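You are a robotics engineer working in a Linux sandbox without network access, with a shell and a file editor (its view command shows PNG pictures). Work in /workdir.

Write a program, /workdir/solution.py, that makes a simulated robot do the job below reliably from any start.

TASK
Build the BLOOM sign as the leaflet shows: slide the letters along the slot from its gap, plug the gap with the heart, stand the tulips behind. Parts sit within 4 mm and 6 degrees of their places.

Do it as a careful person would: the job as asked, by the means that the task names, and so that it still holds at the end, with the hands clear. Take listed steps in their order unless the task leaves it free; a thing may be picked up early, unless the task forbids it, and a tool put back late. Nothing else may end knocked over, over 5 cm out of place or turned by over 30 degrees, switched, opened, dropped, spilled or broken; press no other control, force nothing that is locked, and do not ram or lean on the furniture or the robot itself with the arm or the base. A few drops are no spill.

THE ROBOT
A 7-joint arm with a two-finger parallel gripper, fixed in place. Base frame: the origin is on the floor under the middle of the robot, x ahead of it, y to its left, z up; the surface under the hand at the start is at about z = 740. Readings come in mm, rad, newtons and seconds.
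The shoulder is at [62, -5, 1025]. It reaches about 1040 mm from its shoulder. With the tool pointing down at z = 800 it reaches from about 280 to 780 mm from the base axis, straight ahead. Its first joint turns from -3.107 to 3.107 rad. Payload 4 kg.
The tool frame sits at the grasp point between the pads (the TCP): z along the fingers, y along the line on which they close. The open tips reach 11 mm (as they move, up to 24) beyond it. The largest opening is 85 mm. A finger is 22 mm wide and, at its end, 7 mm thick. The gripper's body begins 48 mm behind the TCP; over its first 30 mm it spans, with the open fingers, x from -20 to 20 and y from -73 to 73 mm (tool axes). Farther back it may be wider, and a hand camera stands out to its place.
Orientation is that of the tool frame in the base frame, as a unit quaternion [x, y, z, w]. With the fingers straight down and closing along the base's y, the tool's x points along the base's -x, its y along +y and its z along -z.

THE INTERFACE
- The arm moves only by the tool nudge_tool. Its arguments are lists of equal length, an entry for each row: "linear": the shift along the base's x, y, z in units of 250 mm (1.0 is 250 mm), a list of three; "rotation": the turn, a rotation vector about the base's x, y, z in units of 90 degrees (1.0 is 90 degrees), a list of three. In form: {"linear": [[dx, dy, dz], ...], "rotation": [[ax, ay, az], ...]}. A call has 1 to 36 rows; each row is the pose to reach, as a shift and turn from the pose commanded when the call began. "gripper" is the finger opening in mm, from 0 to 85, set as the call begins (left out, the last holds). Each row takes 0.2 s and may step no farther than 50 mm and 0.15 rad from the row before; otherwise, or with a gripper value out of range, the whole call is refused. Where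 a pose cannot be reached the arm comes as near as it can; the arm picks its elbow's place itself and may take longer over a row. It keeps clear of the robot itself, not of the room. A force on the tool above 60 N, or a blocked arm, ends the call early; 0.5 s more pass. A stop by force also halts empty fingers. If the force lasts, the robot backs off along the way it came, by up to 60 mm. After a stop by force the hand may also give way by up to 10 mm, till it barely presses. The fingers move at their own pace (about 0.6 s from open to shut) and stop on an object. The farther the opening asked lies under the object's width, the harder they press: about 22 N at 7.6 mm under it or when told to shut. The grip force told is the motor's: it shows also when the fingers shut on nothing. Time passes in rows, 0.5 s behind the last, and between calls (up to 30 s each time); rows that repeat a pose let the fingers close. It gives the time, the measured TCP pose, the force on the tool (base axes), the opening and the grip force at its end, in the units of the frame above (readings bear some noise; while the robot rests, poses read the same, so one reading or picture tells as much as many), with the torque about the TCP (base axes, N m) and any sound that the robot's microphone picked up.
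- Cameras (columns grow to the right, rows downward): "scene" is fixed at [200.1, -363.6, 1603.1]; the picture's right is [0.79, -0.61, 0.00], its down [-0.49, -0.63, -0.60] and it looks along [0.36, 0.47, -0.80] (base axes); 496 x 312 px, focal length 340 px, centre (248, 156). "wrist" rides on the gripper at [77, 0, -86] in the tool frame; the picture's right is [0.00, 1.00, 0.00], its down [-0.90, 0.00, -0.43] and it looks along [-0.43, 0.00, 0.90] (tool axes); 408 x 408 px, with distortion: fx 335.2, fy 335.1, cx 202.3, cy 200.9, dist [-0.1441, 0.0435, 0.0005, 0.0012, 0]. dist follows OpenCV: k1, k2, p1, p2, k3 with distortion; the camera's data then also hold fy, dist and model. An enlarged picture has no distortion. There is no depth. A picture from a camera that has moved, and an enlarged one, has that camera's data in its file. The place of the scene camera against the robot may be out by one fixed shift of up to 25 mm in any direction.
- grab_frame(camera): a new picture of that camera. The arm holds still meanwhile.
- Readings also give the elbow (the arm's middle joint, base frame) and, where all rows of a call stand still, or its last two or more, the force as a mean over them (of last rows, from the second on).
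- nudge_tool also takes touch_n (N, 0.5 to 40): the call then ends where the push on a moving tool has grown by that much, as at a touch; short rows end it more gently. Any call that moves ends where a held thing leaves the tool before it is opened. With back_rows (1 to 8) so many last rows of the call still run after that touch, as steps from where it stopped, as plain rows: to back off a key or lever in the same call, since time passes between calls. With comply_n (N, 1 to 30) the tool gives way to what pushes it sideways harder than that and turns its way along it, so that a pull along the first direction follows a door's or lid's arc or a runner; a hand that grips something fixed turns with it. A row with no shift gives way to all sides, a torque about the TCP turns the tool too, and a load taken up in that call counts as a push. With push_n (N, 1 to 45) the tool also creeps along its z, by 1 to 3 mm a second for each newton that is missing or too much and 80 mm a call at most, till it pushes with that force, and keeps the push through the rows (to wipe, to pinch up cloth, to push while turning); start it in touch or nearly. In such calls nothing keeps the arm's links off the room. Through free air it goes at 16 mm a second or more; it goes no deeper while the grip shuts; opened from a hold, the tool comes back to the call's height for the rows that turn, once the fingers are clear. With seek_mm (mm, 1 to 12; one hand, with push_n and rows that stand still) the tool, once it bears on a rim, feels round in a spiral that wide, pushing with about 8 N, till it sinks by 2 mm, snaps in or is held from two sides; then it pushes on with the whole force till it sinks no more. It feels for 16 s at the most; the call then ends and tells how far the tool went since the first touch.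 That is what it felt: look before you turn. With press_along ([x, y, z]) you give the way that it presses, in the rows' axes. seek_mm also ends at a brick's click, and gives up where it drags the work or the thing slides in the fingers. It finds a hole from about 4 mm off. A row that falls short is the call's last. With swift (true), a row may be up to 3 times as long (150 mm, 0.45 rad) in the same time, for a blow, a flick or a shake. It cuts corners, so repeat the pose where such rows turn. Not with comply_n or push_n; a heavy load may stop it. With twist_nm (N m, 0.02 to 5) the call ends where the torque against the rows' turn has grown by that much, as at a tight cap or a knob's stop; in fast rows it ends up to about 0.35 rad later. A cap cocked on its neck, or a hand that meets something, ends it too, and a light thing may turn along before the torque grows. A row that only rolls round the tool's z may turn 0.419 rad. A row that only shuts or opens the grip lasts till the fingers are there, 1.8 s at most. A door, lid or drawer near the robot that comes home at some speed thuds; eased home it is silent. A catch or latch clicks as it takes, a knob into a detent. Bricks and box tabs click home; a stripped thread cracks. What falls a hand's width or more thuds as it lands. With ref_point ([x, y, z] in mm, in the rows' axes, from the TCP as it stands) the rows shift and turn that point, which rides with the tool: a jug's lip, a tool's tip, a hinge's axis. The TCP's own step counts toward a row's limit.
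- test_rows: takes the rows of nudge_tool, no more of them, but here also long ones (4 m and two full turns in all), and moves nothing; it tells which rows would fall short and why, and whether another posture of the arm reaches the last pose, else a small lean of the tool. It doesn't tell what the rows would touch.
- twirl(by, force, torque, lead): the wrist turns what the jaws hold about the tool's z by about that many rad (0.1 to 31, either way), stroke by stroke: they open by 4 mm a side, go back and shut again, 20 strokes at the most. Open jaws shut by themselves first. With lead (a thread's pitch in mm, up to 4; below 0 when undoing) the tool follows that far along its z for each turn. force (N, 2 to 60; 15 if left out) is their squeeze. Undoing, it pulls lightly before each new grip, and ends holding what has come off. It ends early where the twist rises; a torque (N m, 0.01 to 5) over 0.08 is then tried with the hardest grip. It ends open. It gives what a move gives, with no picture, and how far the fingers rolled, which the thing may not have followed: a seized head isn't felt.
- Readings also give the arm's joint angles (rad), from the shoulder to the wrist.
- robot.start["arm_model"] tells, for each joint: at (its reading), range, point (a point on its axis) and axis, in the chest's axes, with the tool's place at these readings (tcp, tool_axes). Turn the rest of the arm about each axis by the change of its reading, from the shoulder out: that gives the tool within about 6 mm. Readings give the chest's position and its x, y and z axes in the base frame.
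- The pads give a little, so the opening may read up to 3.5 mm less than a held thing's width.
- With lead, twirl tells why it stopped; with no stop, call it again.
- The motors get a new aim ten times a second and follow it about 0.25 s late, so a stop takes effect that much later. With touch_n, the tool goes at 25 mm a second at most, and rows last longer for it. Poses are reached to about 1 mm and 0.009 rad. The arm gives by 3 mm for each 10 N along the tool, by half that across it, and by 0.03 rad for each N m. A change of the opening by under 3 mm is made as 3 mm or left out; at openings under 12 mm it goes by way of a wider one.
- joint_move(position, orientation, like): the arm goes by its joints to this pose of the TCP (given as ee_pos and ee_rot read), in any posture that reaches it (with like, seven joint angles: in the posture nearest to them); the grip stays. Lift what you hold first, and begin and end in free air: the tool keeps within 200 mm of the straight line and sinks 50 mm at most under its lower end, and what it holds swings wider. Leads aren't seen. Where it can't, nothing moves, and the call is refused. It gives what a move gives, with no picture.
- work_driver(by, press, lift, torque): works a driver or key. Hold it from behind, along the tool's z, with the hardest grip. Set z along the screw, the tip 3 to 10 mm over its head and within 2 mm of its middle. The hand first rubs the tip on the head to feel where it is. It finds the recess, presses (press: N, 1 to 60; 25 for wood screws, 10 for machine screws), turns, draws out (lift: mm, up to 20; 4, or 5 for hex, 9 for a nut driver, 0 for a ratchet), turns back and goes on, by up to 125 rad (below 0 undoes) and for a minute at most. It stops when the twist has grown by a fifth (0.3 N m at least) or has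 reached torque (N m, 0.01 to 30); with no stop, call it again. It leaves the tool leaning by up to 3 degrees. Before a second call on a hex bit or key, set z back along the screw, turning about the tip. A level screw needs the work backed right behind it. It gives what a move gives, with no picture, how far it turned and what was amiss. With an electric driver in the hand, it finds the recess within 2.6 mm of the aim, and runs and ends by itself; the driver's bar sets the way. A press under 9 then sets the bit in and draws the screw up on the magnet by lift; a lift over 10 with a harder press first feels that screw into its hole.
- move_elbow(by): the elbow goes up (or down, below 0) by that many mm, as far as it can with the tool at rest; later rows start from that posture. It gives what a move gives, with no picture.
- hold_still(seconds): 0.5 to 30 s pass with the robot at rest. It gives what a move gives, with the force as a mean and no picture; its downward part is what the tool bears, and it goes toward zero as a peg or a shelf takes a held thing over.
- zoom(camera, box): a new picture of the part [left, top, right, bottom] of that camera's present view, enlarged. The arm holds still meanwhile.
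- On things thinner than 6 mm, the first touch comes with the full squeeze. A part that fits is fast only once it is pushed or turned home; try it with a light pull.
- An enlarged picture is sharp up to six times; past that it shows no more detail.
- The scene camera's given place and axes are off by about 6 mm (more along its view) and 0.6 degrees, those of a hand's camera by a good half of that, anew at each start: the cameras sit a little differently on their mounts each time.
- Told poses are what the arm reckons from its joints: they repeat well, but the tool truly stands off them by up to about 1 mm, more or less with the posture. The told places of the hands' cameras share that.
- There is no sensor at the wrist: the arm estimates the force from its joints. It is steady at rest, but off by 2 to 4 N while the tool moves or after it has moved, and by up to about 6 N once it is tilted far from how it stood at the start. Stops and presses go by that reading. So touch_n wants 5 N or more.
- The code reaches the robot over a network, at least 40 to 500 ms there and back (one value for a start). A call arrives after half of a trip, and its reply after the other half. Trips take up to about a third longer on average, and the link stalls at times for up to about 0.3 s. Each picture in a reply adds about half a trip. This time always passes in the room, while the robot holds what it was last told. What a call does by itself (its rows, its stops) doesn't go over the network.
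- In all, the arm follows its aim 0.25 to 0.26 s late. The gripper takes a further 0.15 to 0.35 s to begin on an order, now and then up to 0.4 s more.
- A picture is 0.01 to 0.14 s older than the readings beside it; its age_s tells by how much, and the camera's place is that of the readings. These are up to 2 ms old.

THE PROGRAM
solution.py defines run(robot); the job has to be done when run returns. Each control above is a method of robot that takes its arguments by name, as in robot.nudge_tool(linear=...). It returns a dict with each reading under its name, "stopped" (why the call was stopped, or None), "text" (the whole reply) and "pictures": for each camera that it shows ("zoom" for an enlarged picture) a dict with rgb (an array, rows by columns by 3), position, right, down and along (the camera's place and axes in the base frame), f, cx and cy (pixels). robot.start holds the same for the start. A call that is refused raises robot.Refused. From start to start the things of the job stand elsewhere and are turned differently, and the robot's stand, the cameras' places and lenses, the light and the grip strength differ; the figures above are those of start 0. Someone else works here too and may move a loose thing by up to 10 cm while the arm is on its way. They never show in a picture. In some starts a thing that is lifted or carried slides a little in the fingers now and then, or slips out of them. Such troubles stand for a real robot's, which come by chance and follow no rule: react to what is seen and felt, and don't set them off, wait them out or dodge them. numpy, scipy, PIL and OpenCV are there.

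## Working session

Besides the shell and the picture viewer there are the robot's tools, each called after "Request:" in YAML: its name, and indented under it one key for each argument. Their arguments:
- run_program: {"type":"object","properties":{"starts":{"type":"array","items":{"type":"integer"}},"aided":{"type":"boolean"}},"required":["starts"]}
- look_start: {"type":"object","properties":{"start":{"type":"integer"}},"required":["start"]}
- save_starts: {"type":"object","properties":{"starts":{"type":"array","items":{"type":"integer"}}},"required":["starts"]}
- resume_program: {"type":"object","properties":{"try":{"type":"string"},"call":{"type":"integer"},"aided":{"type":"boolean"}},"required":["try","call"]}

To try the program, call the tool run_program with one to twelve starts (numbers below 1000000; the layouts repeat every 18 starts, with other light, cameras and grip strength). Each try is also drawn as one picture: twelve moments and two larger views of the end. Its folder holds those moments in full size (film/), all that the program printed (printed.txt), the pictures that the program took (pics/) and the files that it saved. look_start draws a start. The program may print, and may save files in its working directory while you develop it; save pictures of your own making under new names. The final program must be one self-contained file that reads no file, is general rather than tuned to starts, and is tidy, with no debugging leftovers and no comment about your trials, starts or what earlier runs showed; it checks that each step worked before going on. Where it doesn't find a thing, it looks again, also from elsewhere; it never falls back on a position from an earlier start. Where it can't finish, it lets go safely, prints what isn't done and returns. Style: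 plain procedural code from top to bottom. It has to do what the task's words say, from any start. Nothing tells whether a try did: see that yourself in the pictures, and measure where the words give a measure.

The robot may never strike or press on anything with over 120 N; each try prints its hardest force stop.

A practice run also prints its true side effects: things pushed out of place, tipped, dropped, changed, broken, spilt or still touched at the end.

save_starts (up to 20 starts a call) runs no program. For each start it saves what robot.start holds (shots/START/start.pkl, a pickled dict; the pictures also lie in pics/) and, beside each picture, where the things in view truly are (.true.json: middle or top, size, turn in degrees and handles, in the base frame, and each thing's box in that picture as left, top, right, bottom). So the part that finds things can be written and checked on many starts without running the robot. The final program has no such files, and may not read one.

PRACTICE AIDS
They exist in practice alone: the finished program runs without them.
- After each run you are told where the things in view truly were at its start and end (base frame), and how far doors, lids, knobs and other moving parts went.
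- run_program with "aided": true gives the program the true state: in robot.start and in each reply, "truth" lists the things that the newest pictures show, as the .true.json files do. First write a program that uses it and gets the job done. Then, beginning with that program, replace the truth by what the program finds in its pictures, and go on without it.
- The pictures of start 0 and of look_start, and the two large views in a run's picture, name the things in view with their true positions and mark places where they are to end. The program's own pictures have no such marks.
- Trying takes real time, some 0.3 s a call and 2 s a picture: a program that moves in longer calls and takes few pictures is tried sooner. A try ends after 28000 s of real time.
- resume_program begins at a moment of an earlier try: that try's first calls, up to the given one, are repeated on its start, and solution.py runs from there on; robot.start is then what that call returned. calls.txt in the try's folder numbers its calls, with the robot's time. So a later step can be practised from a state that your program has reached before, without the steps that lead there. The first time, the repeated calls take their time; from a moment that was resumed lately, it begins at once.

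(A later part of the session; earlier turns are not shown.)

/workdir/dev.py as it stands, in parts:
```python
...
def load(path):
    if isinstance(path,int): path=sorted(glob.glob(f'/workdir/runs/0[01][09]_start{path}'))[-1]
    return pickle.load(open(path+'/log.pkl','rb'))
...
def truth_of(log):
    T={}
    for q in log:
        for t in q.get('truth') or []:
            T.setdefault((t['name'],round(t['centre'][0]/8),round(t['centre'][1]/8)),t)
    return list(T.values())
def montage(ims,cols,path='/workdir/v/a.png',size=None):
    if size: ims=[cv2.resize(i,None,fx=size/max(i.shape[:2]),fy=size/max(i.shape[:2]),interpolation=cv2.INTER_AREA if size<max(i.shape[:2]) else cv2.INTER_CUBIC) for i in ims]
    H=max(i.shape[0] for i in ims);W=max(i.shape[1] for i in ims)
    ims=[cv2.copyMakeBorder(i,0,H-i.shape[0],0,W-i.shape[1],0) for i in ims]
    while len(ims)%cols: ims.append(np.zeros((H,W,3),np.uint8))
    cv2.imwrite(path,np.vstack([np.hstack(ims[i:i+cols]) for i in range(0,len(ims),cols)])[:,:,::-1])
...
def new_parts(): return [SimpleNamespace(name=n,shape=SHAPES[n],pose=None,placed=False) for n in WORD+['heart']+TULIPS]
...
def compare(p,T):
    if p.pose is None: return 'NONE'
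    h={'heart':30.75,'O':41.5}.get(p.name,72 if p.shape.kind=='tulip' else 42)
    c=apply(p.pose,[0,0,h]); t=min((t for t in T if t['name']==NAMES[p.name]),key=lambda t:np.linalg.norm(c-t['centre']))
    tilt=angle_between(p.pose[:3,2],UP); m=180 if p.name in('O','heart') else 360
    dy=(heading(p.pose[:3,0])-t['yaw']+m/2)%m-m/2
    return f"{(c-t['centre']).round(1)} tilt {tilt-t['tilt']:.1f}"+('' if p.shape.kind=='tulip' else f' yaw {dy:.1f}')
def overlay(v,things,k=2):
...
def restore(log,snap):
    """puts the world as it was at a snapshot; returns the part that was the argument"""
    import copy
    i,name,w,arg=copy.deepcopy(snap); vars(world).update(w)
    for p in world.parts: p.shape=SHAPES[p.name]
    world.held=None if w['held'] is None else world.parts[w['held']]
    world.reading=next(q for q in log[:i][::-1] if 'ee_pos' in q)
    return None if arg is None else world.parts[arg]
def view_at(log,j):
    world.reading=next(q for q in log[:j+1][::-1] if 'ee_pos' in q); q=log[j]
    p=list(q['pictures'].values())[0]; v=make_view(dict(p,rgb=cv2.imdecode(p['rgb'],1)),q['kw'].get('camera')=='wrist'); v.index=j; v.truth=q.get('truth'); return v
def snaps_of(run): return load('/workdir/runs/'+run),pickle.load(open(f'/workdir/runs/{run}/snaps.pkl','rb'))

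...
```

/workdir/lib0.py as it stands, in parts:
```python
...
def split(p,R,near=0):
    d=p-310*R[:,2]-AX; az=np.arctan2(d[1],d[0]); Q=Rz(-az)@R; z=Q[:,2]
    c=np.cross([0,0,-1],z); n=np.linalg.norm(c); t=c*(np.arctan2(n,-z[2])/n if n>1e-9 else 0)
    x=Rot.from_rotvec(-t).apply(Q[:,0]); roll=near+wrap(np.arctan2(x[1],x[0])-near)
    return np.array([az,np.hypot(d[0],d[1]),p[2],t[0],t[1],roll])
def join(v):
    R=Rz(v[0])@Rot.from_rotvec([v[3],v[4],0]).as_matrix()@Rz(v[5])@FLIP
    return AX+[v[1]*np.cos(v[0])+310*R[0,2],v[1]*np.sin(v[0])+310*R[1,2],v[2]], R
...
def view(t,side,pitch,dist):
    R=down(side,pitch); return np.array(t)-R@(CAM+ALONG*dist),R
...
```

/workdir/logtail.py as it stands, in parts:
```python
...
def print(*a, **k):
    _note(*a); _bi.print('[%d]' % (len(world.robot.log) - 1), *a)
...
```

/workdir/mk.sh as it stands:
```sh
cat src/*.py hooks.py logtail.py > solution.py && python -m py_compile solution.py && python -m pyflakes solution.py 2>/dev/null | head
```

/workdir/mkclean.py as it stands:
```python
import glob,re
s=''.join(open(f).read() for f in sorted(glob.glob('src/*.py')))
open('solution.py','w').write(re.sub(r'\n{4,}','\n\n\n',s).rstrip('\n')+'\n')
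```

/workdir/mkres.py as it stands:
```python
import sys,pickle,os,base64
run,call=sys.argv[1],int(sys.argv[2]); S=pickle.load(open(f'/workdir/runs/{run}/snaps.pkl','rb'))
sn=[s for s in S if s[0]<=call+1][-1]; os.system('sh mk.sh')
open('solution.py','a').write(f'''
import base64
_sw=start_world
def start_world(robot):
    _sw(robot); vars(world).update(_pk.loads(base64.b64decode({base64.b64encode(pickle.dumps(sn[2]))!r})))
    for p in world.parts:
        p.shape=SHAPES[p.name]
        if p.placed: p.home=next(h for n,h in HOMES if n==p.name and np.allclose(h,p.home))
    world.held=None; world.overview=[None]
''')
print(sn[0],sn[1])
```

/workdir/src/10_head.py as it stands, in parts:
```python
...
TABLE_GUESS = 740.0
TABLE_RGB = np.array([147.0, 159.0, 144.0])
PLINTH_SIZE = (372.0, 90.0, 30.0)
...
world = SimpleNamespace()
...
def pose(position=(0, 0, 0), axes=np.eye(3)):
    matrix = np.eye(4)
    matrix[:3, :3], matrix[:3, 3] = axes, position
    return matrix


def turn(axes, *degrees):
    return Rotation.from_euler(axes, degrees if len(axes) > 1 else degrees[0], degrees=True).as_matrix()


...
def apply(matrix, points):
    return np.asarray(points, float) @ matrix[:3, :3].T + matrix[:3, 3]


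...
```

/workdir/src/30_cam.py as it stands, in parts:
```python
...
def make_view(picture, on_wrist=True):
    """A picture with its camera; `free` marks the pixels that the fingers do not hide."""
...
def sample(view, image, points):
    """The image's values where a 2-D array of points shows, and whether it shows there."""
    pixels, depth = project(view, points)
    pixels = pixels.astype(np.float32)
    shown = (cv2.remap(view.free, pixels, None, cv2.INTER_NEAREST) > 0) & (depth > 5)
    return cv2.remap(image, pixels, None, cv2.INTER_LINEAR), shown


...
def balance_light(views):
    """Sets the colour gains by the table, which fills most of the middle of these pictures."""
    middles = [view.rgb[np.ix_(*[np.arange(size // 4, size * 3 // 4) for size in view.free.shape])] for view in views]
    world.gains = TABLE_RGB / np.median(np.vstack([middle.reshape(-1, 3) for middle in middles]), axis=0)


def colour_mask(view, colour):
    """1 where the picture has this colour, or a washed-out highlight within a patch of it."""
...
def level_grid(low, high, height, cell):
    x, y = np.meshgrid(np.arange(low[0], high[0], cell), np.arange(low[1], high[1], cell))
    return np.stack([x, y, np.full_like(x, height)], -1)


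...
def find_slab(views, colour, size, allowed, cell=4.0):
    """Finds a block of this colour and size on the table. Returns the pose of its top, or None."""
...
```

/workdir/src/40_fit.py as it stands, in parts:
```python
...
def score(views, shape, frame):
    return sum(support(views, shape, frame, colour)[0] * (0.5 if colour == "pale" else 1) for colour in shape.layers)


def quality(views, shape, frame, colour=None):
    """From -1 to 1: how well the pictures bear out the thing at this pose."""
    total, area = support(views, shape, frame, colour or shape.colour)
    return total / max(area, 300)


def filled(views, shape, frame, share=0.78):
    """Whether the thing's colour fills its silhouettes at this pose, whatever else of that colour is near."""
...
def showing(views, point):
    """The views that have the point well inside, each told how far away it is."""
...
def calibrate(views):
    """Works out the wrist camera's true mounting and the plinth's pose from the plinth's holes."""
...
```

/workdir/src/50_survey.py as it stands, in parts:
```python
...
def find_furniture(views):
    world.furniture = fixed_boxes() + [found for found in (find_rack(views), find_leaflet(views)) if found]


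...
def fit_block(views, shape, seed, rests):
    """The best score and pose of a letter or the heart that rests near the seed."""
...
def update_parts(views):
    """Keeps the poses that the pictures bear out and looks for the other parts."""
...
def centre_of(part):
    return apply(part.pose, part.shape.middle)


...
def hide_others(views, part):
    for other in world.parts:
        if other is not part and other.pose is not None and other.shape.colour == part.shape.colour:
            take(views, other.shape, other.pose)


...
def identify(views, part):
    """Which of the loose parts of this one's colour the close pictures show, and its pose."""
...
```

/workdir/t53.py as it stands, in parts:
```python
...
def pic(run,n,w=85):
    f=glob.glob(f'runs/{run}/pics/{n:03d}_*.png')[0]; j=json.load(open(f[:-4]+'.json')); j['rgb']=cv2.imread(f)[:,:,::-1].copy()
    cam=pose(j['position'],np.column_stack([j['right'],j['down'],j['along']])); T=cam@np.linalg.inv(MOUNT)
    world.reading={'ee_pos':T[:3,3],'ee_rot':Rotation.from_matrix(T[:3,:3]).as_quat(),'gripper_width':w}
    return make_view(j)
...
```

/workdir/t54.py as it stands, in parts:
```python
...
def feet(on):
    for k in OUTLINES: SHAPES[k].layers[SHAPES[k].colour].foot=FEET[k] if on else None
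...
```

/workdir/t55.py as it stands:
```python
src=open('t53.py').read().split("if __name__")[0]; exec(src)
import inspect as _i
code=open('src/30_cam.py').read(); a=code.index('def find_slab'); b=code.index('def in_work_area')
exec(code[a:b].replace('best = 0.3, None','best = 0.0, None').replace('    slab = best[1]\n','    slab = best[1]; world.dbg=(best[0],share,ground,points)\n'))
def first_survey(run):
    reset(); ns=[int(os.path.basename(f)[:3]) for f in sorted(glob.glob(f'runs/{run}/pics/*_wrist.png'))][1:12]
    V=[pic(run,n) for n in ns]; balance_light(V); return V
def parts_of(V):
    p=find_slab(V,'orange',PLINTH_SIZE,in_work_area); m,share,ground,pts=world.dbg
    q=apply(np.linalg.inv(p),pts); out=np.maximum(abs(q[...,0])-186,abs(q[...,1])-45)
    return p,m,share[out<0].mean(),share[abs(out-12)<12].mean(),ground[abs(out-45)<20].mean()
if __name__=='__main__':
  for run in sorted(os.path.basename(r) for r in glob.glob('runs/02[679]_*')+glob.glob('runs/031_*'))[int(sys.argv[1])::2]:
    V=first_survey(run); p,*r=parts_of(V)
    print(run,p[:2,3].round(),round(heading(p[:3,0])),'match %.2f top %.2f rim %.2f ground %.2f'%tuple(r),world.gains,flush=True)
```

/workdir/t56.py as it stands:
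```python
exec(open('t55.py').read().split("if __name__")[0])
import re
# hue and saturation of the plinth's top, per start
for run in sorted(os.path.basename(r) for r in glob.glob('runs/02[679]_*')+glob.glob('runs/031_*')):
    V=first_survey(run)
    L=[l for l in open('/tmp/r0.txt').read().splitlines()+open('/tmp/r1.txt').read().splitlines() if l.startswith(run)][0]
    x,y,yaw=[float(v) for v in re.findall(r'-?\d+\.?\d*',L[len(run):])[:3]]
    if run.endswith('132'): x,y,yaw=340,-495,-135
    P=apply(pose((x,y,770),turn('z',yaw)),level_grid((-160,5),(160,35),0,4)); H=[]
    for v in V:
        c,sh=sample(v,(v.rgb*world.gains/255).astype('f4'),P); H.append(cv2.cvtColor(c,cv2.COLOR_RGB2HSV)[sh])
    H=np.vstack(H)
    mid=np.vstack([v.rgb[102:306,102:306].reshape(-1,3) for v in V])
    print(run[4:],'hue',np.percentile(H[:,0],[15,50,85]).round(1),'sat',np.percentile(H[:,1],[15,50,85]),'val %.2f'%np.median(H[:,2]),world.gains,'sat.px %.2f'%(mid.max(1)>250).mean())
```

```bash
cd /workdir; sed -i '1s/.*/exec(open("t55.py").read().rsplit("if __name__",1)[0])/' t56.py; python t56.py
```

```text
start100 hue [26.8 27.8 28.5] sat [0.45 0.54 0.56] val 0.67 [0.97 1.07 1.25] sat.px 0.01
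start101 hue [29.  30.3 31.4] sat [0.43 0.49 0.53] val 0.68 [0.94 1.17 1.4 ] sat.px 0.00
start102 hue [28.6 29.5 30.3] sat [0.44 0.52 0.55] val 0.67 [0.89 0.97 1.07] sat.px 0.02
start103 hue [26.9 28.  28.8] sat [0.47 0.54 0.57] val 0.68 [1.21 1.35 1.58] sat.px 0.00
start104 hue [29.9 30.8 31.5] sat [0.46 0.51 0.54] val 0.69 [0.85 0.92 0.95] sat.px 0.01
start105 hue [27.3 28.  28.5] sat [0.47 0.51 0.54] val 0.67 [1.07 1.05 1.1 ] sat.px 0.00
start106 hue [29.1 29.9 30.4] sat [0.44 0.52 0.54] val 0.66 [0.96 1.03 1.12] sat.px 0.00
start107 hue [27.7 28.6 29.2] sat [0.45 0.53 0.55] val 0.70 [0.9  0.95 0.98] sat.px 0.01
start108 hue [28.7 29.4 29.9] sat [0.45 0.52 0.55] val 0.68 [0.96 1.02 1.11] sat.px 0.00
start109 hue [28.  29.  29.8] sat [0.47 0.53 0.56] val 0.69 [0.96 1.09 1.23] sat.px 0.01
start110 hue [28.3 29.6 31. ] sat [0.43 0.5  0.54] val 0.68 [0.98 1.03 1.11] sat.px 0.01
start111 hue [28.1 28.8 29.4] sat [0.45 0.53 0.55] val 0.65 [0.95 1.   1.07] sat.px 0.00
start112 hue [27.1 28.2 28.9] sat [0.44 0.53 0.55] val 0.64 [1.06 1.14 1.21] sat.px 0.00
start113 hue [27.3 28.  28.8] sat [0.47 0.53 0.55] val 0.65 [1.06 1.07 1.08] sat.px 0.00
start114 hue [27.5 28.2 28.9] sat [0.48 0.54 0.56] val 0.68 [1.11 1.15 1.24] sat.px 0.00
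start115 hue [27.7 28.4 29.1] sat [0.47 0.52 0.55] val 0.65 [1.09 1.17 1.23] sat.px 0.00
start116 hue [28.1 29.2 30. ] sat [0.45 0.53 0.56] val 0.69 [1.11 1.25 1.41] sat.px 0.00
start117 hue [28.2 29.3 30.3] sat [0.45 0.52 0.55] val 0.68 [0.98 1.03 1.12] sat.px 0.01
start116 hue [28.2 29.1 30. ] sat [0.45 0.53 0.56] val 0.69 [1.11 1.25 1.41] sat.px 0.00
start118 hue [28.3 29.1 29.7] sat [0.47 0.54 0.56] val 0.68 [0.96 1.07 1.18] sat.px 0.00
start119 hue [26.6 27.9 28.9] sat [0.45 0.52 0.55] val 0.68 [0.99 1.07 1.17] sat.px 0.00
start120 hue [33.  33.9 34.7] sat [0.42 0.49 0.52] val 0.69 [0.97 1.18 1.31] sat.px 0.00
start121 hue [28.2 28.6 29.1] sat [0.47 0.53 0.56] val 0.67 [1.06 1.07 1.12] sat.px 0.00
start122 hue [28.3 29.  29.8] sat [0.46 0.5  0.53] val 0.73 [1.13 1.24 1.36] sat.px 0.00
start123 hue [27.5 28.5 29.2] sat [0.45 0.52 0.54] val 0.68 [1.02 1.1  1.22] sat.px 0.00
start124 hue [26.3 27.3 27.9] sat [0.45 0.52 0.55] val 0.67 [1.08 1.14 1.25] sat.px 0.00
start125 hue [28.5 29.4 30. ] sat [0.44 0.51 0.54] val 0.74 [1.08 1.29 1.5 ] sat.px 0.00
start126 hue [25.7 26.9 27.6] sat [0.46 0.53 0.55] val 0.69 [1.29 1.29 1.38] sat.px 0.00
start127 hue [29.8 30.6 31.3] sat [0.45 0.52 0.54] val 0.67 [0.95 1.07 1.18] sat.px 0.00
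start128 hue [27.3 28.  28.6] sat [0.46 0.53 0.55] val 0.67 [1.1  1.16 1.27] sat.px 0.00
start129 hue [28.7 29.7 30.3] sat [0.44 0.52 0.55] val 0.66 [0.89 1.01 1.15] sat.px 0.01
start130 hue [26.7 27.5 28.2] sat [0.43 0.48 0.54] val 0.61 [1.08 1.2  1.33] sat.px 0.00
start131 hue [25.4 26.7 27.6] sat [0.47 0.54 0.57] val 0.71 [1.2  1.29 1.48] sat.px 0.00
start132 hue [36.6 37.7 38.4] sat [0.43 0.48 0.51] val 0.66 [0.88 1.06 1.2 ] sat.px 0.01
start133 hue [27.8 28.6 29.3] sat [0.46 0.53 0.56] val 0.67 [0.99 1.07 1.18] sat.px 0.00
start135 hue [27.5 28.9 29.9] sat [0.41 0.53 0.56] val 0.73 [1.17 1.27 1.41] sat.px 0.00
start136 hue [28.1 29.2 30.2] sat [0.42 0.53 0.56] val 0.66 [0.92 1.06 1.17] sat.px 0.02
```

```bash
cd /workdir; cat > t57.py <<'E'
exec(open("t55.py").read().rsplit("if __name__",1)[0])
import re
D={}
LL=open('/tmp/r0.txt').read().splitlines()+open('/tmp/r1.txt').read().splitlines()
def mids(V): return np.vstack([v.rgb[np.ix_(*[np.arange(s//4,s*3//4,2) for s in v.free.shape])].reshape(-1,3) for v in V])
def top(V,x,y,yaw):
    P=apply(pose((x,y,770),turn('z',yaw)),level_grid((-160,5),(160,35),0,4)); H=[]
    for v in V:
        c,sh=sample(v,v.rgb,P); H.append(c[sh])
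    return np.vstack(H)
for run in sorted(os.path.basename(r) for r in glob.glob('runs/02[679]_*')+glob.glob('runs/031_*')):
    V=first_survey(run); L=[l for l in LL if l.startswith(run)][0]
    x,y,yaw=[float(v) for v in re.findall(r'-?\d+\.?\d*',L[len(run):])[:3]]
    if run.endswith('132'): x,y,yaw=340,-495,-135
    D[run]=mids(V),top(V,x,y,yaw)
    if run.endswith('132'):
        ns=[int(os.path.basename(f)[:3]) for f in sorted(glob.glob(f'runs/{run}/pics/*_wrist.png'))]
        V=[pic(run,n) for n in ns[12:23]]; D[run+'b']=mids(V),top(V,x,y,yaw)
        V=[pic(run,n) for n in ns if 76<=n<=100]; D[run+'c']=mids(V),top(V,x,y,yaw)
pickle.dump(D,open('/tmp/D.pkl','wb'))
E
python t57.py; cat > t58.py <<'E'
import pickle,numpy as np,cv2
np.set_printoptions(precision=3,suppress=True,linewidth=170)
D=pickle.load(open('/tmp/D.pkl','rb')); T=np.array([147.,159,144])
def hs(t,g): return np.median(cv2.cvtColor((t*g/255).astype('f4')[None],cv2.COLOR_RGB2HSV)[0],axis=0)
def old(p): return np.median(p,axis=0)
def green(p,share=75):
    p=p.astype(float); g=(p[:,1]+8)/(p[:,0]+8); b=(p[:,1]+8)/(p[:,2]+8)
    return np.median(p[g>np.percentile(g,share)],axis=0)
def mode(p):
    p=p.astype(float)+1; tint=np.log(p[:,[0,2]]/p[:,[1]])
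    counts,xe,ye=np.histogram2d(*tint.T,bins=80,range=[(-.8,.8)]*2); counts=cv2.GaussianBlur(counts,None,1.5)
    i,j=np.unravel_index(counts.argmax(),counts.shape); near=np.linalg.norm(tint-(xe[i]+.01,ye[j]+.01),axis=1)<.08
    return np.median(p[near]-1,axis=0)
def upper(p): return green(p,50)
for f in (old,mode,upper):
    ref=np.median([f(m)*T/old(m) for m,t in D.values()],axis=0)
    R=np.array([hs(t,ref/f(m)) for m,t in D.values()])
    print(f.__name__,ref,'std',R.std(0)); print(R[:,0].round(1)); print(R[:,1].round(2)); print(R[:,2].round(2))
print(list(D)[-7:])
E
python t58.py
```

```text
old [147. 159. 144.] std [2.071 0.015 0.053]
[27.8 30.3 29.5 28.1 30.8 27.9 29.8 28.5 29.4 29.  29.4 28.8 28.1 28.  28.2 28.4 29.2 29.3 29.1 29.1 27.8 33.9 28.7 29.  28.5 27.3 28.7 26.8 30.6 28.  29.7 27.5 26.7
 37.7 33.  33.6 28.6 28.9 29.2]
[0.54 0.49 0.52 0.54 0.51 0.51 0.52 0.53 0.52 0.53 0.5  0.52 0.53 0.53 0.54 0.52 0.53 0.52 0.53 0.54 0.52 0.49 0.53 0.5  0.52 0.52 0.51 0.53 0.52 0.53 0.52 0.48 0.54
 0.48 0.52 0.51 0.53 0.53 0.53]
[0.67 0.68 0.67 0.68 0.69 0.67 0.66 0.7  0.68 0.69 0.68 0.65 0.63 0.65 0.68 0.65 0.69 0.68 0.69 0.68 0.67 0.69 0.67 0.73 0.68 0.67 0.74 0.69 0.67 0.67 0.65 0.61 0.71
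 0.66 0.97 0.66 0.67 0.73 0.66]
mode [145.911 164.    149.647] std [0.915 0.012 0.04 ]
[28.9 30.  29.2 27.4 30.3 28.5 28.7 28.9 29.5 27.9 29.8 29.  28.5 28.5 29.2 28.2 28.7 29.4 28.7 29.3 28.3 29.7 29.2 28.1 28.1 28.4 27.8 27.3 29.7 27.7 29.  26.8 27.4
 30.4 28.9 30.7 29.8 27.3 29.2]
[0.53 0.51 0.52 0.54 0.52 0.52 0.52 0.52 0.53 0.53 0.5  0.53 0.52 0.52 0.53 0.51 0.53 0.52 0.53 0.53 0.52 0.52 0.52 0.52 0.53 0.52 0.53 0.53 0.52 0.53 0.53 0.48 0.54
 0.54 0.56 0.54 0.52 0.54 0.53]
[0.67 0.68 0.68 0.67 0.69 0.67 0.66 0.7  0.69 0.7  0.67 0.65 0.63 0.65 0.68 0.65 0.7  0.68 0.69 0.68 0.67 0.72 0.67 0.73 0.69 0.67 0.75 0.69 0.67 0.67 0.66 0.65 0.7
 0.69 0.88 0.67 0.66 0.73 0.65]
upper [148.089 167.065 153.969] std [0.734 0.01  0.069]
[28.9 29.2 29.1 27.2 29.7 28.6 28.1 29.3 29.1 28.3 28.7 29.  27.8 28.7 28.8 28.5 28.5 28.9 28.4 29.3 27.9 29.5 28.9 28.3 27.9 27.9 27.2 26.9 29.4 28.6 28.9 27.8 27.5
 28.3 29.5 28.7 29.6 26.9 29. ]
[0.53 0.52 0.52 0.54 0.51 0.53 0.53 0.52 0.52 0.54 0.52 0.53 0.52 0.52 0.54 0.53 0.53 0.53 0.53 0.53 0.52 0.54 0.52 0.53 0.53 0.52 0.52 0.53 0.53 0.54 0.53 0.53 0.53
 0.56 0.55 0.55 0.52 0.55 0.53]
[0.67 0.62 0.66 0.71 0.68 0.65 0.72 0.69 0.68 0.73 0.58 0.64 0.64 0.65 0.67 0.65 0.69 0.68 0.69 0.62 0.68 0.77 0.67 0.7  0.72 0.7  0.74 0.69 0.65 0.64 0.69 0.53 0.72
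 0.88 0.9  0.8  0.67 0.79 0.6 ]
['031_start131', '031_start132', '031_start132b', '031_start132c', '031_start133', '031_start135', '031_start136']
```

```bash
cd /workdir; cp -r src keep/src_v26; python - <<'E'
def rep(f,a,b):
    s=open(f).read(); assert s.count(a)==1,(f,a,s.count(a)); open(f,'w').write(s.replace(a,b))
rep('src/10_head.py','TABLE_RGB = np.array([147.0, 159.0, 144.0])','TABLE_RGB = np.array([141.0, 159.0, 146.5])')
rep('src/30_cam.py','''    """Sets the colour gains by the table, which fills most of the middle of these pictures."""''','''    """Sets the colour gains by the table, which makes up the greener half of the middle of these pictures."""''')
rep('src/30_cam.py','''    world.gains = TABLE_RGB / np.median(np.vstack([middle.reshape(-1, 3) for middle in middles]), axis=0)
''','''    pixels = np.vstack([middle.reshape(-1, 3) for middle in middles]).astype(float)
    greenness = (pixels[:, 1] + 8) / (pixels[:, 0] + 8)
    tint = np.median(pixels[greenness >= np.median(greenness)], axis=0)
    world.gains = TABLE_RGB / (tint / tint[1] * np.median(pixels[:, 1]))
''')
E
cat > t59.py <<'E'
exec(open("t55.py").read().rsplit("if __name__",1)[0])
def old_balance(views):
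    middles = [view.rgb[np.ix_(*[np.arange(size // 4, size * 3 // 4) for size in view.free.shape])] for view in views]
    world.gains = np.array([147.0, 159.0, 144.0]) / np.median(np.vstack([middle.reshape(-1, 3) for middle in middles]), axis=0)
for run in sorted(os.path.basename(r) for r in glob.glob('runs/02[679]_*')+glob.glob('runs/031_*'))[int(sys.argv[1])::2]:
    V=first_survey(run); g=world.gains; p,*r=parts_of(V); old_balance(V); ratio=g/world.gains
    f=sorted(glob.glob(f'runs/{run}/pics/*_scene.png'))[1]; j=json.load(open(f[:-4]+'.json')); j['rgb']=cv2.imread(f)[:,:,::-1].copy(); out=[]
    for b in (old_balance,balance_light):
        v=make_view(j,False); b([v]); q,m,*_=parts_of([v]); out.append('%.2f/%d'%(m,np.linalg.norm((q-p)[:2,3])))
    print(run[4:],'match %.2f top %.2f rim %.2f ground %.2f'%tuple(r),ratio,'scene',*out,flush=True)
E
(OMP_NUM_THREADS=1 python t59.py 0 > /tmp/s0.txt 2>&1 &  OMP_NUM_THREADS=1 python t59.py 1 > /tmp/s1.txt 2>&1; wait); sort /tmp/s[01].txt
```

```text
start100 match 0.83 top 0.96 rim 0.13 ground 0.79 [0.98 1.   1.  ] scene 0.55/12 0.55/8
start101 match 0.77 top 0.97 rim 0.19 ground 0.81 [1.04 1.   0.98] scene 0.53/8 0.55/8
start102 match 0.81 top 0.95 rim 0.13 ground 0.93 [1.   1.   0.99] scene 0.65/24 0.63/24
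start103 match 0.75 top 0.96 rim 0.21 ground 0.74 [1.01 1.   1.01] scene 0.61/8 0.57/8
start104 match 0.86 top 0.95 rim 0.10 ground 0.93 [1.01 1.   1.01] scene 0.58/33 0.53/33
start105 match 0.80 top 0.98 rim 0.18 ground 0.80 [1.   1.   0.97] scene 0.84/26 0.77/30
start106 match 0.75 top 0.93 rim 0.19 ground 0.77 [1.03 1.   1.01] scene 0.80/16 0.82/14
start107 match 0.80 top 0.95 rim 0.16 ground 0.88 [0.99 1.   1.  ] scene 0.63/8 0.62/8
start108 match 0.84 top 0.96 rim 0.12 ground 0.81 [1.   1.   1.01] scene 0.55/5 0.54/5
start109 match 0.74 top 0.96 rim 0.23 ground 0.80 [1.01 1.   1.  ] scene 0.67/20 0.69/16
start110 match 0.82 top 0.95 rim 0.13 ground 0.84 [1.02 1.   0.99] scene 0.73/21 0.68/24
start111 match 0.78 top 0.96 rim 0.19 ground 0.76 [1.   1.   0.99] scene 0.65/12 0.67/12
start112 match 0.78 top 0.93 rim 0.15 ground 0.81 [1.   1.   1.01] scene 0.63/8 0.68/8
start113 match 0.81 top 0.96 rim 0.15 ground 0.92 [0.99 1.   1.01] scene 0.69/21 0.71/17
start114 match 0.72 top 0.97 rim 0.25 ground 0.74 [0.99 1.   0.99] scene 0.71/20 0.69/20
start115 match 0.78 top 0.96 rim 0.18 ground 0.90 [1.01 1.   0.98] scene 0.73/20 0.76/20
start116 match 0.81 top 0.94 rim 0.14 ground 0.75 [1. 1. 1.] scene 0.76/12 0.74/12
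start116 match 0.81 top 0.94 rim 0.14 ground 0.75 [1. 1. 1.] scene 0.76/12 0.74/12
start117 match 0.82 top 0.95 rim 0.13 ground 0.81 [1.01 1.   1.  ] scene 0.65/11 0.60/11
start118 match 0.81 top 0.98 rim 0.16 ground 0.75 [1. 1. 1.] scene 0.55/5 0.53/4
start119 match 0.79 top 0.96 rim 0.16 ground 0.84 [1. 1. 1.] scene 0.70/14 0.64/14
start120 match 0.77 top 0.95 rim 0.17 ground 0.89 [1.09 1.   0.99] scene 0.67/17 0.63/23
start121 match 0.84 top 0.97 rim 0.13 ground 0.75 [0.99 1.   1.01] scene 0.55/20 0.54/20
start122 match 0.80 top 0.98 rim 0.18 ground 0.92 [1.03 1.   0.97] scene 0.56/8 0.59/8
start123 match 0.82 top 0.96 rim 0.14 ground 0.80 [1.01 1.   1.  ] scene 0.50/23 0.52/23
start124 match 0.80 top 0.96 rim 0.15 ground 0.80 [0.99 1.   1.  ] scene 0.63/16 0.62/16
start125 match 0.77 top 0.97 rim 0.20 ground 0.87 [1.04 1.   1.  ] scene 0.72/16 0.64/14
start126 match 0.80 top 0.94 rim 0.14 ground 0.83 [1. 1. 1.] scene 0.87/5 0.62/29
start127 match 0.80 top 0.96 rim 0.16 ground 0.81 [1.02 1.   1.  ] scene 0.68/5 0.70/5
start128 match 0.77 top 0.95 rim 0.18 ground 0.84 [1.01 1.   0.97] scene 0.60/20 0.59/20
start129 match 0.77 top 0.94 rim 0.17 ground 0.76 [1.01 1.   1.  ] scene 0.62/8 0.60/8
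start130 match 0.76 top 0.96 rim 0.21 ground 0.81 [1.03 1.   0.95] scene 0.75/12 0.79/16
start131 match 0.80 top 0.96 rim 0.16 ground 0.92 [0.98 1.   1.  ] scene 0.86/20 0.78/16
start132 match 0.68 top 0.96 rim 0.28 ground 0.72 [1.16 1.   0.98] scene 0.69/8 0.65/8
start133 match 0.82 top 0.98 rim 0.16 ground 0.91 [0.98 1.   0.99] scene 0.70/32 0.72/32
start135 match 0.74 top 0.92 rim 0.18 ground 0.79 [1.04 1.   0.99] scene 0.69/11 0.67/12
start136 match 0.80 top 0.92 rim 0.12 ground 0.78 [1.01 1.   1.  ] scene 0.58/20 0.48/31
```

```bash
cd /workdir; cat > t60.py <<'E'
exec(open("t59.py").read().split("for run in sorted")[0])
new_balance=balance_light
for run in ['029_start120','031_start132','026_start101','029_start125','031_start135','031_start130','026_start106','029_start122'][int(sys.argv[1])::2]:
    for b in (old_balance,new_balance):
        balance_light=new_balance
        V=first_survey(run); world.plinth=find_slab(V,'orange',PLINTH_SIZE,in_work_area)
        ns=[int(os.path.basename(f)[:3]) for f in sorted(glob.glob(f'runs/{run}/pics/*_wrist.png'))]
        z=int(os.path.basename(sorted(glob.glob(f'runs/{run}/pics/*_zoom.png'))[0])[:3]); A=V+[pic(run,n) for n in ns[12:] if n<z]
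        calibrate(A); calibrate(A); b(V)
        for v in V: v.masks={}
        world.parts=new_parts(); find_furniture(V); update_parts(V)
        fl=lambda p: next((s for s in np.arange(1,0,-.02) if filled(V,p.shape,p.pose,s)),0)
        print(run[4:],len(world.furniture),' '.join('%s %s %.2f'%(p.name[:1],','.join('%d'%c for c in centre_of(p)[:2]),fl(p)) if p.pose is not None else p.name+' NONE' for p in world.parts),flush=True)
E
(OMP_NUM_THREADS=1 python t60.py 0 > /tmp/s0.txt 2>&1 &  OMP_NUM_THREADS=1 python t60.py 1 > /tmp/s1.txt 2>&1; wait); cat /tmp/s[01].txt
python - <<'E'
import pickle
from types import SimpleNamespace
S=pickle.load(open('/workdir/runs/028_start116/snaps.pkl','rb'))
for s in S[:7]: print(s[0],s[1],[p.name+'*'*p.placed for p in s[2]['parts']],s[2]['plinth'][:2,3].round(1))
E
```

```text
start120 5 B 513,-611 0.94 L 554,-407 0.84 O 631,252 0.90 O 488,175 0.90 M 666,-367 0.90 h 625,160 0.84 r 719,-228 0.84 y 722,-37 0.96 p 736,-106 0.86
start120 5 B 513,-611 0.92 L 555,-407 0.80 O 631,252 0.90 O 488,175 0.88 M 666,-367 0.88 h 625,159 0.86 r 719,-228 0.88 y 722,-37 0.94 p 736,-105 0.84
start101 5 B 49,-652 0.94 L 128,-615 0.94 O 696,-149 0.92 O 589,-130 0.90 M 175,-687 0.94 h 284,-428 0.88 r 409,-596 0.90 y 569,-499 0.88 p 459,-547 0.88
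start101 5 B 49,-652 0.92 L 128,-616 0.90 O 590,-130 0.88 O 696,-149 0.90 M 175,-687 0.92 h 284,-428 0.88 r 409,-597 0.90 y 570,-499 0.90 p 459,-547 0.86
start135 5 B 490,-467 0.90 L 505,-299 0.86 O 483,243 0.90 O 591,268 0.90 M 727,-295 0.92 h 672,221 0.88 r 762,-188 0.84 y 662,48 0.90 p 713,-61 0.84
start135 5 B 490,-467 0.88 L 504,-299 0.84 O 483,243 0.88 O 591,268 0.88 M 726,-295 0.92 h 672,221 0.88 r 762,-188 0.86 y 661,48 0.90 p 713,-61 0.84
start106 5 B 466,-266 0.86 L 473,-65 0.84 O 550,375 0.84 O 495,479 0.90 M 783,-121 0.90 h 658,415 0.88 r 665,38 0.90 y 739,285 0.88 p 713,137 0.84
start106 5 B 466,-266 0.86 L 474,-65 0.84 O 495,479 0.90 O 550,375 0.84 M 783,-121 0.90 h 658,415 0.90 r 665,38 0.90 y 738,285 0.88 p 713,137 0.84
start132 5 B 119,-558 0.94 L 80,-648 0.92 O 693,-296 0.96 O 469,-267 0.92 M 201,-780 0.96 h 558,-454 0.90 r 293,-680 0.82 y 456,-532 0.88 p 404,-578 0.84
start132 5 B 119,-558 0.88 L 81,-648 0.88 O 693,-296 0.92 O 469,-266 0.88 M 201,-780 0.92 h 558,-454 0.92 r 292,-680 0.88 y 456,-532 0.88 p 403,-579 0.84
start125 5 B 53,-647 0.92 L 140,-574 0.90 O 731,-47 0.90 O 577,-123 0.90 M 239,-676 0.90 h 678,-264 0.86 r 452,-562 0.88 y 547,-460 0.96 p 500,-511 0.86
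start125 5 B 53,-647 0.92 L 140,-574 0.88 O 577,-123 0.88 O 731,-47 0.88 M 239,-676 0.88 h 679,-264 0.88 r 451,-562 0.88 y 547,-460 0.94 p 500,-511 0.86
start130 5 B 676,-301 0.94 L 434,-83 0.92 O 618,489 0.90 O 642,409 0.92 M 734,-163 0.94 h 520,621 0.86 red NONE y 704,243 0.94 p 695,173 0.90
start130 5 B 676,-301 0.92 L 434,-83 0.90 O 618,490 0.88 O 642,409 0.90 M 734,-163 0.92 h 520,621 0.84 r 736,5 0.86 y 704,242 0.94 p 695,173 0.86
start122 5 B 681,-467 0.96 L 606,-379 0.94 O 566,301 0.92 O 426,81 0.90 M 664,-344 0.92 h 655,312 0.88 r 696,-142 0.84 y 766,94 0.90 p 748,27 0.90
start122 5 B 681,-467 0.96 L 605,-379 0.92 O 427,81 0.90 O 565,301 0.90 M 664,-344 0.92 h 655,312 0.88 r 697,-142 0.86 y 766,94 0.92 p 748,27 0.88
69 take_stock ['B', 'L', 'O', 'O', 'M', 'heart', 'red', 'yellow', 'purple'] [589.2  39.7]
69 inspect ['B', 'L', 'O', 'O', 'M', 'heart', 'red', 'yellow', 'purple'] [589.2  39.7]
73 inspect ['B*', 'L', 'O', 'O', 'M', 'heart', 'red', 'yellow', 'purple'] [589.2  39.7]
77 inspect ['B*', 'L*', 'O', 'O', 'M', 'heart', 'red', 'yellow', 'purple'] [589.2  39.7]
81 take_hold ['B*', 'L*', 'O', 'O', 'M', 'heart', 'red', 'yellow', 'purple'] [589.2  39.7]
121 take_stock ['B*', 'L*', 'O', 'O', 'M', 'heart', 'red', 'yellow', 'purple'] [589.2  39.7]
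121 inspect ['B*', 'L*', 'O', 'O', 'M', 'heart', 'red', 'yellow', 'purple'] [589.2  39.7]
```

```bash
cd /workdir; python mkres.py 028_start116 76; echo "TIME_LIMIT=1250; PATIENCE=4" >> solution.py
```

```text
77 inspect
```

Request:
resume_program:
  try: "028_start116"
  call: 190
  aided: true

```text
start 116: the program ran to its end; ended at 1044 s after 228 calls; force stops 0; side effects: none; picture: runs/032_start116/film.png
truly, at the start (base frame, mm): sign letter b middle [633.0, -350.0, 782.0], turned -31.0 degrees; sign letter l middle [507.0, -218.0, 782.0], turned -67.0 degrees; sign letter o middle [508.0, 367.0, 781.0], turned -39.0 degrees; sign letter o middle [481.0, 256.0, 781.0], turned 76.0 degrees; sign letter m middle [661.0, -272.0, 782.0], turned -63.0 degrees; heart block middle [608.0, 429.0, 771.0], turned -22.0 degrees; red wooden tulip middle [723.0, -130.0, 751.0], turned -124.0 degrees; yellow wooden tulip middle [694.0, 88.0, 818.0], turned -84.0 degrees; purple wooden tulip middle [701.0, 19.0, 818.0], turned -84.0 degrees
truly, at the end (base frame, mm): sign letter b middle [571.0, 185.0, 794.0], turned -90.0 degrees; sign letter l middle [571.0, 129.0, 794.0], turned -90.0 degrees; sign letter o middle [571.0, 73.0, 793.0], turned 90.0 degrees; sign letter o middle [571.0, 18.0, 793.0], turned 90.0 degrees; sign letter m middle [571.0, -38.0, 794.0], turned -90.0 degrees; heart block middle [572.0, -100.0, 783.0], turned 90.0 degrees; red wooden tulip middle [613.0, 153.0, 820.0], turned -171.0 degrees; yellow wooden tulip middle [613.0, 41.0, 820.0], turned 55.0 degrees; purple wooden tulip middle [613.0, -71.0, 820.0], turned 46.0 degrees; slotted sign plinth middle [589.0, 41.0, 755.0], turned -90.0 degrees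; drying block middle [699.0, 20.0, 755.0], turned -84.0 degrees
[228] The sign is built.
[228] rims 0 parks 3 tilts [0, 0, 0] real 862
```

```bash
cd /workdir; cut -c1-150 runs/032_start116/notes.txt | head -40; python mkclean.py; python -m py_compile solution.py; diff keep/v26_clean.py solution.py; awk 'length>120' solution.py | wc -l; cp solution.py keep/v27_clean.py
```

```text
[23] take_stock B* L* O O M heart red yellow purple
[43] inspect heart err[-0.9, -0.3, -6.3] tilt 76.6/97 dyaw 1.3
[43] plan_drag heart [-45.0, 54.0, 0.0] [0.0, 0.0, -1.0]
[71] take_stock B* L* O* O* M* heart red yellow purple
[85] take_hold heart w 62.1 s 12 tilt 3
[92] set_down ok
[102] take_hold heart w 62.1 s 12 tilt 47
[109] set_down ok
[119] take_hold heart w 14.0 s 42 tilt 0
[138] take_hold tulip filled 0.90
[142] take_hold yellow w 31.5 s 124 tilt 22
[155] confirm tulip filled 0.90
[162] take_hold tulip filled 0.84
[166] take_hold purple w 31.3 s 124 tilt 23
[179] confirm tulip filled 0.88
[185] take_hold tulip filled 0.88
[189] take_hold red w 8.1 s 82 tilt 0
[196] set_down ok
[206] take_hold red w 31.5 s 124 tilt 53
[226] confirm tulip filled 0.90
The sign is built.
rims 0 parks 3 tilts [0, 0, 0] real 862
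20c20
< TABLE_RGB = np.array([147.0, 159.0, 144.0])
---
> TABLE_RGB = np.array([141.0, 159.0, 146.5])
531c531
<     """Sets the colour gains by the table, which fills most of the middle of these pictures."""
---
>     """Sets the colour gains by the table, which makes up the greener half of the middle of these pictures."""
533c533,536
<     world.gains = TABLE_RGB / np.median(np.vstack([middle.reshape(-1, 3) for middle in middles]), axis=0)
---
>     pixels = np.vstack([middle.reshape(-1, 3) for middle in middles]).astype(float)
>     greenness = (pixels[:, 1] + 8) / (pixels[:, 0] + 8)
>     tint = np.median(pixels[greenness >= np.median(greenness)], axis=0)
>     world.gains = TABLE_RGB / (tint / tint[1] * np.median(pixels[:, 1]))
0
```

```bash
cd /workdir; cat > t61.py <<'E'
exec(open("t54.py").read().split("runs=sorted")[0])
log,S=snaps_of('032_start116'); ims=[]
sn=[s for s in S if s[1]=='inspect' and s[2]['parts'][s[3]].name=='heart'][0]; i=sn[0]
js=[j for j in range(i,i+9) if log[j]['call']=='zoom']; print(i,js)
T=truth_of(log[i-4:i+8])
for on in (0,1):
    feet(on); part=restore(log,sn); print('survey',compare(part,T))
    for k in (2,4)[:len(js)//2]:
        V=[view_at(log,j) for j in js[:k]]; hide_others(V,part)
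        vs=showing(V,centre_of(part)); sh=part.shape
        for nm,r in (('up',sh.rests[:1]),('lying',sh.rests[1:])):
            s,f=fit_block(vs,sh,centre_of(part),r); print('  ',nm,round(s),'q %.2f %.2f'%(quality(vs,sh,f),quality(vs,sh,f,'pale')),compare(SimpleNamespace(name='heart',shape=sh,pose=f),T))
        w,fr=identify(V,part); part.pose=fr
        print(on,k,round(score(V,sh,fr)),'q %.2f %.2f'%(quality(V,sh,fr),quality(V,sh,fr,'pale')),compare(part,T))
    ims+=[overlay(v,[(sh,fr)],1) for v in V]
montage(ims,4,size=380)
E
python t61.py
```

```text
36 [37, 39, 41, 43]
survey [-11.9  -5.1  20.2] tilt -97.0 yaw 1.2
   up 0 q 0.00 0.00 [-160.9 -121.2   20.2] tilt -97.0 yaw 78.5
   lying -65 q 0.11 -0.26 [-0.4 -0.8 -0. ] tilt -0.4 yaw 0.2Traceback (most recent call last):
  File "/workdir/t61.py", line 13, in <module>
    w,fr=identify(V,part); part.pose=fr
         ~~~~~~~~^^^^^^^^
  File "<string>", line 1068, in identify
Setback: the heart is not where it was
```

View /workdir/v/a.png

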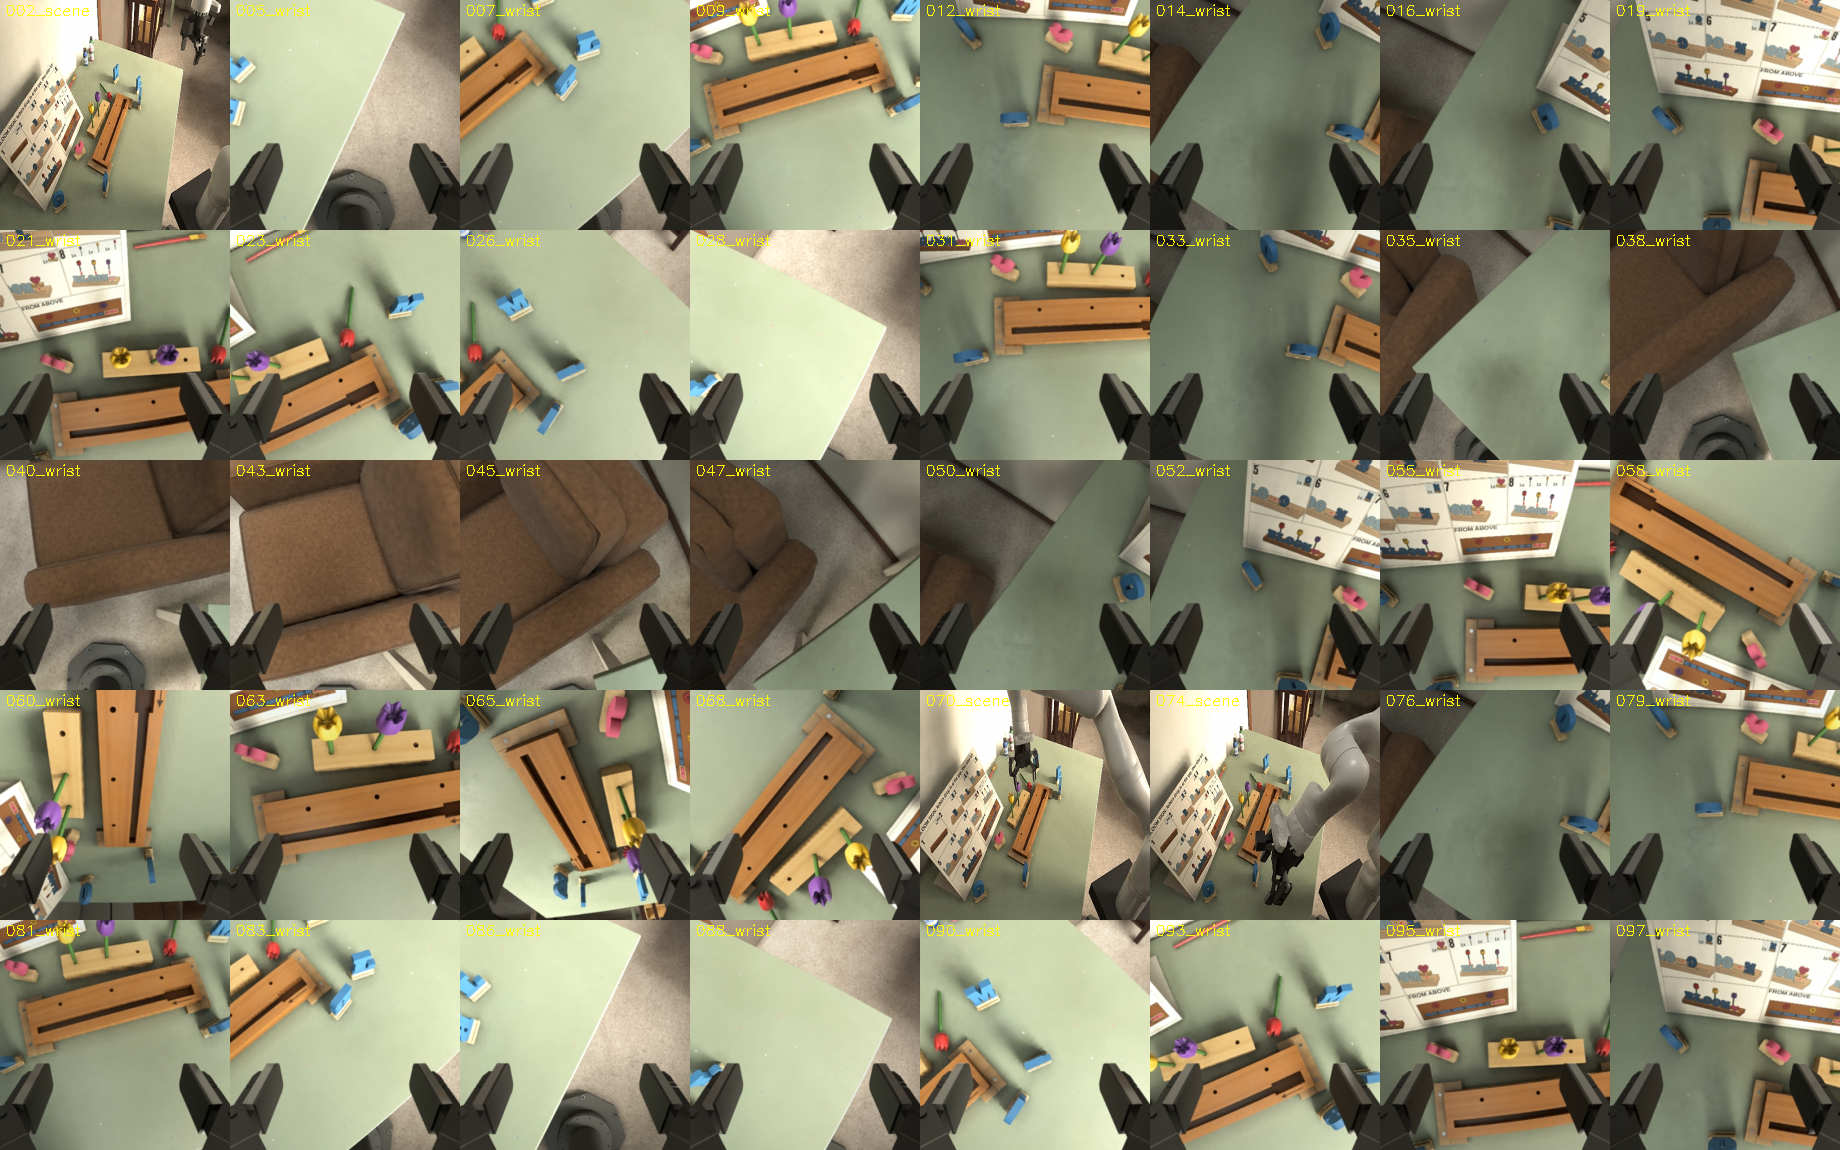

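```bash
cd /workdir; cat > t62.py <<'E'
exec(open("t54.py").read().split("runs=sorted")[0])
log,S=snaps_of('032_start116'); ims=[]
sn=[s for s in S if s[1]=='inspect' and s[2]['parts'][s[3]].name=='heart'][0]
part=restore(log,sn); g0=world.gains.copy(); print('gains in that run',g0)
for g in (g0,np.array([1.11,1.25,1.41])):
    world.gains=g
    for j in (37,39,41,43):
        v=view_at(log,j); hsv=cv2.cvtColor((v.rgb*g/255).astype('f4'),cv2.COLOR_RGB2HSV); m=v.rgb[...,0]>1.6*v.rgb[...,1]
        h=(hsv[m][:,0]+180)%360+180; print(g,j,np.percentile(h,[5,50,95]),np.percentile(hsv[m][:,1],[5,50,95]),colour_mask(v,'pink')[m].mean())
        im=v.rgb.copy(); im[colour_mask(v,'pink')>0]=(255,0,255); ims.append(im)
montage(ims,4,size=330)
E
python t62.py
```

```text
gains in that run [0.99 1.09 1.2 ]
[0.99 1.09 1.2 ] 37 [350.78 357.94 365.04] [0.39 0.51 0.54] 0.76823336
[0.99 1.09 1.2 ] 39 [330.74 333.91 389.02] [0.34 0.37 0.63] 0.89004046
[0.99 1.09 1.2 ] 41 [330.12 333.15 359.6 ] [0.34 0.36 0.54] 0.95556784
[0.99 1.09 1.2 ] 43 [330.76 345.95 367.23] [0.32 0.37 0.52] 0.8700424
[1.11 1.25 1.41] 37 [348.05 356.24 363.99] [0.37 0.49 0.53] 0.8462993
[1.11 1.25 1.41] 39 [324.74 328.57 389.86] [0.33 0.35 0.61] 0.8903471
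[1.11 1.25 1.41] 41 [323.87 327.7  357.96] [0.32 0.35 0.53] 0.9603064
[1.11 1.25 1.41] 43 [324.03 342.02 365.89] [0.3  0.35 0.51] 0.90508276
```

View /workdir/v/a.png

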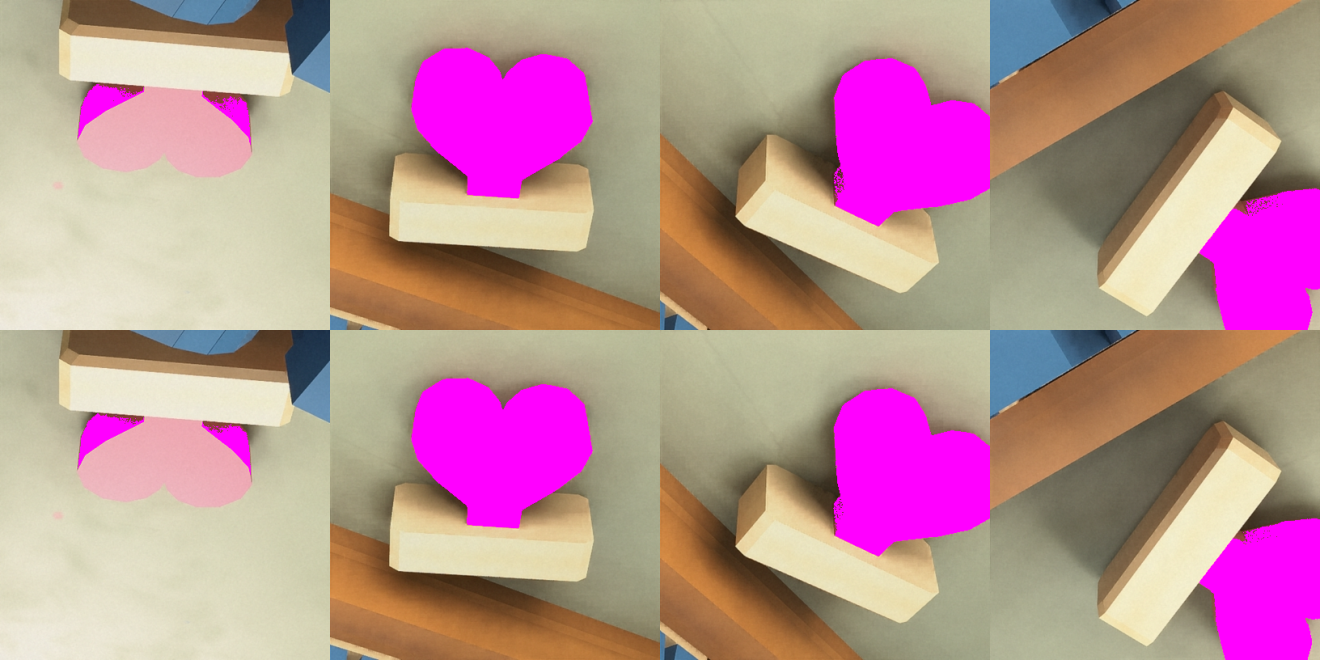

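```bash
cd /workdir; cmp solution.py keep/v27_clean.py && echo clean; grep -nE "truth|pickle|open\(|_note|_hook" solution.py; tail -22 solution.py
```

```text
clean
    while open_places():
        if out_of_time():
            raise Setback("the work does not get on")
        next_step()
    check_sign()


def run(robot):
    start_world(robot)
    while world.setbacks < PATIENCE and not out_of_time():
        try:
            build()
            print("The sign is built.")
            return
        except (Setback, robot.Refused) as setback:
            print("Setback:", setback)
            world.setbacks += 1
    try:
        free_the_hand()
    except (Setback, robot.Refused) as setback:
        print("Setback:", setback)
    print("Not done:", ", ".join(name for name, _ in open_places()) or "the last check")
```

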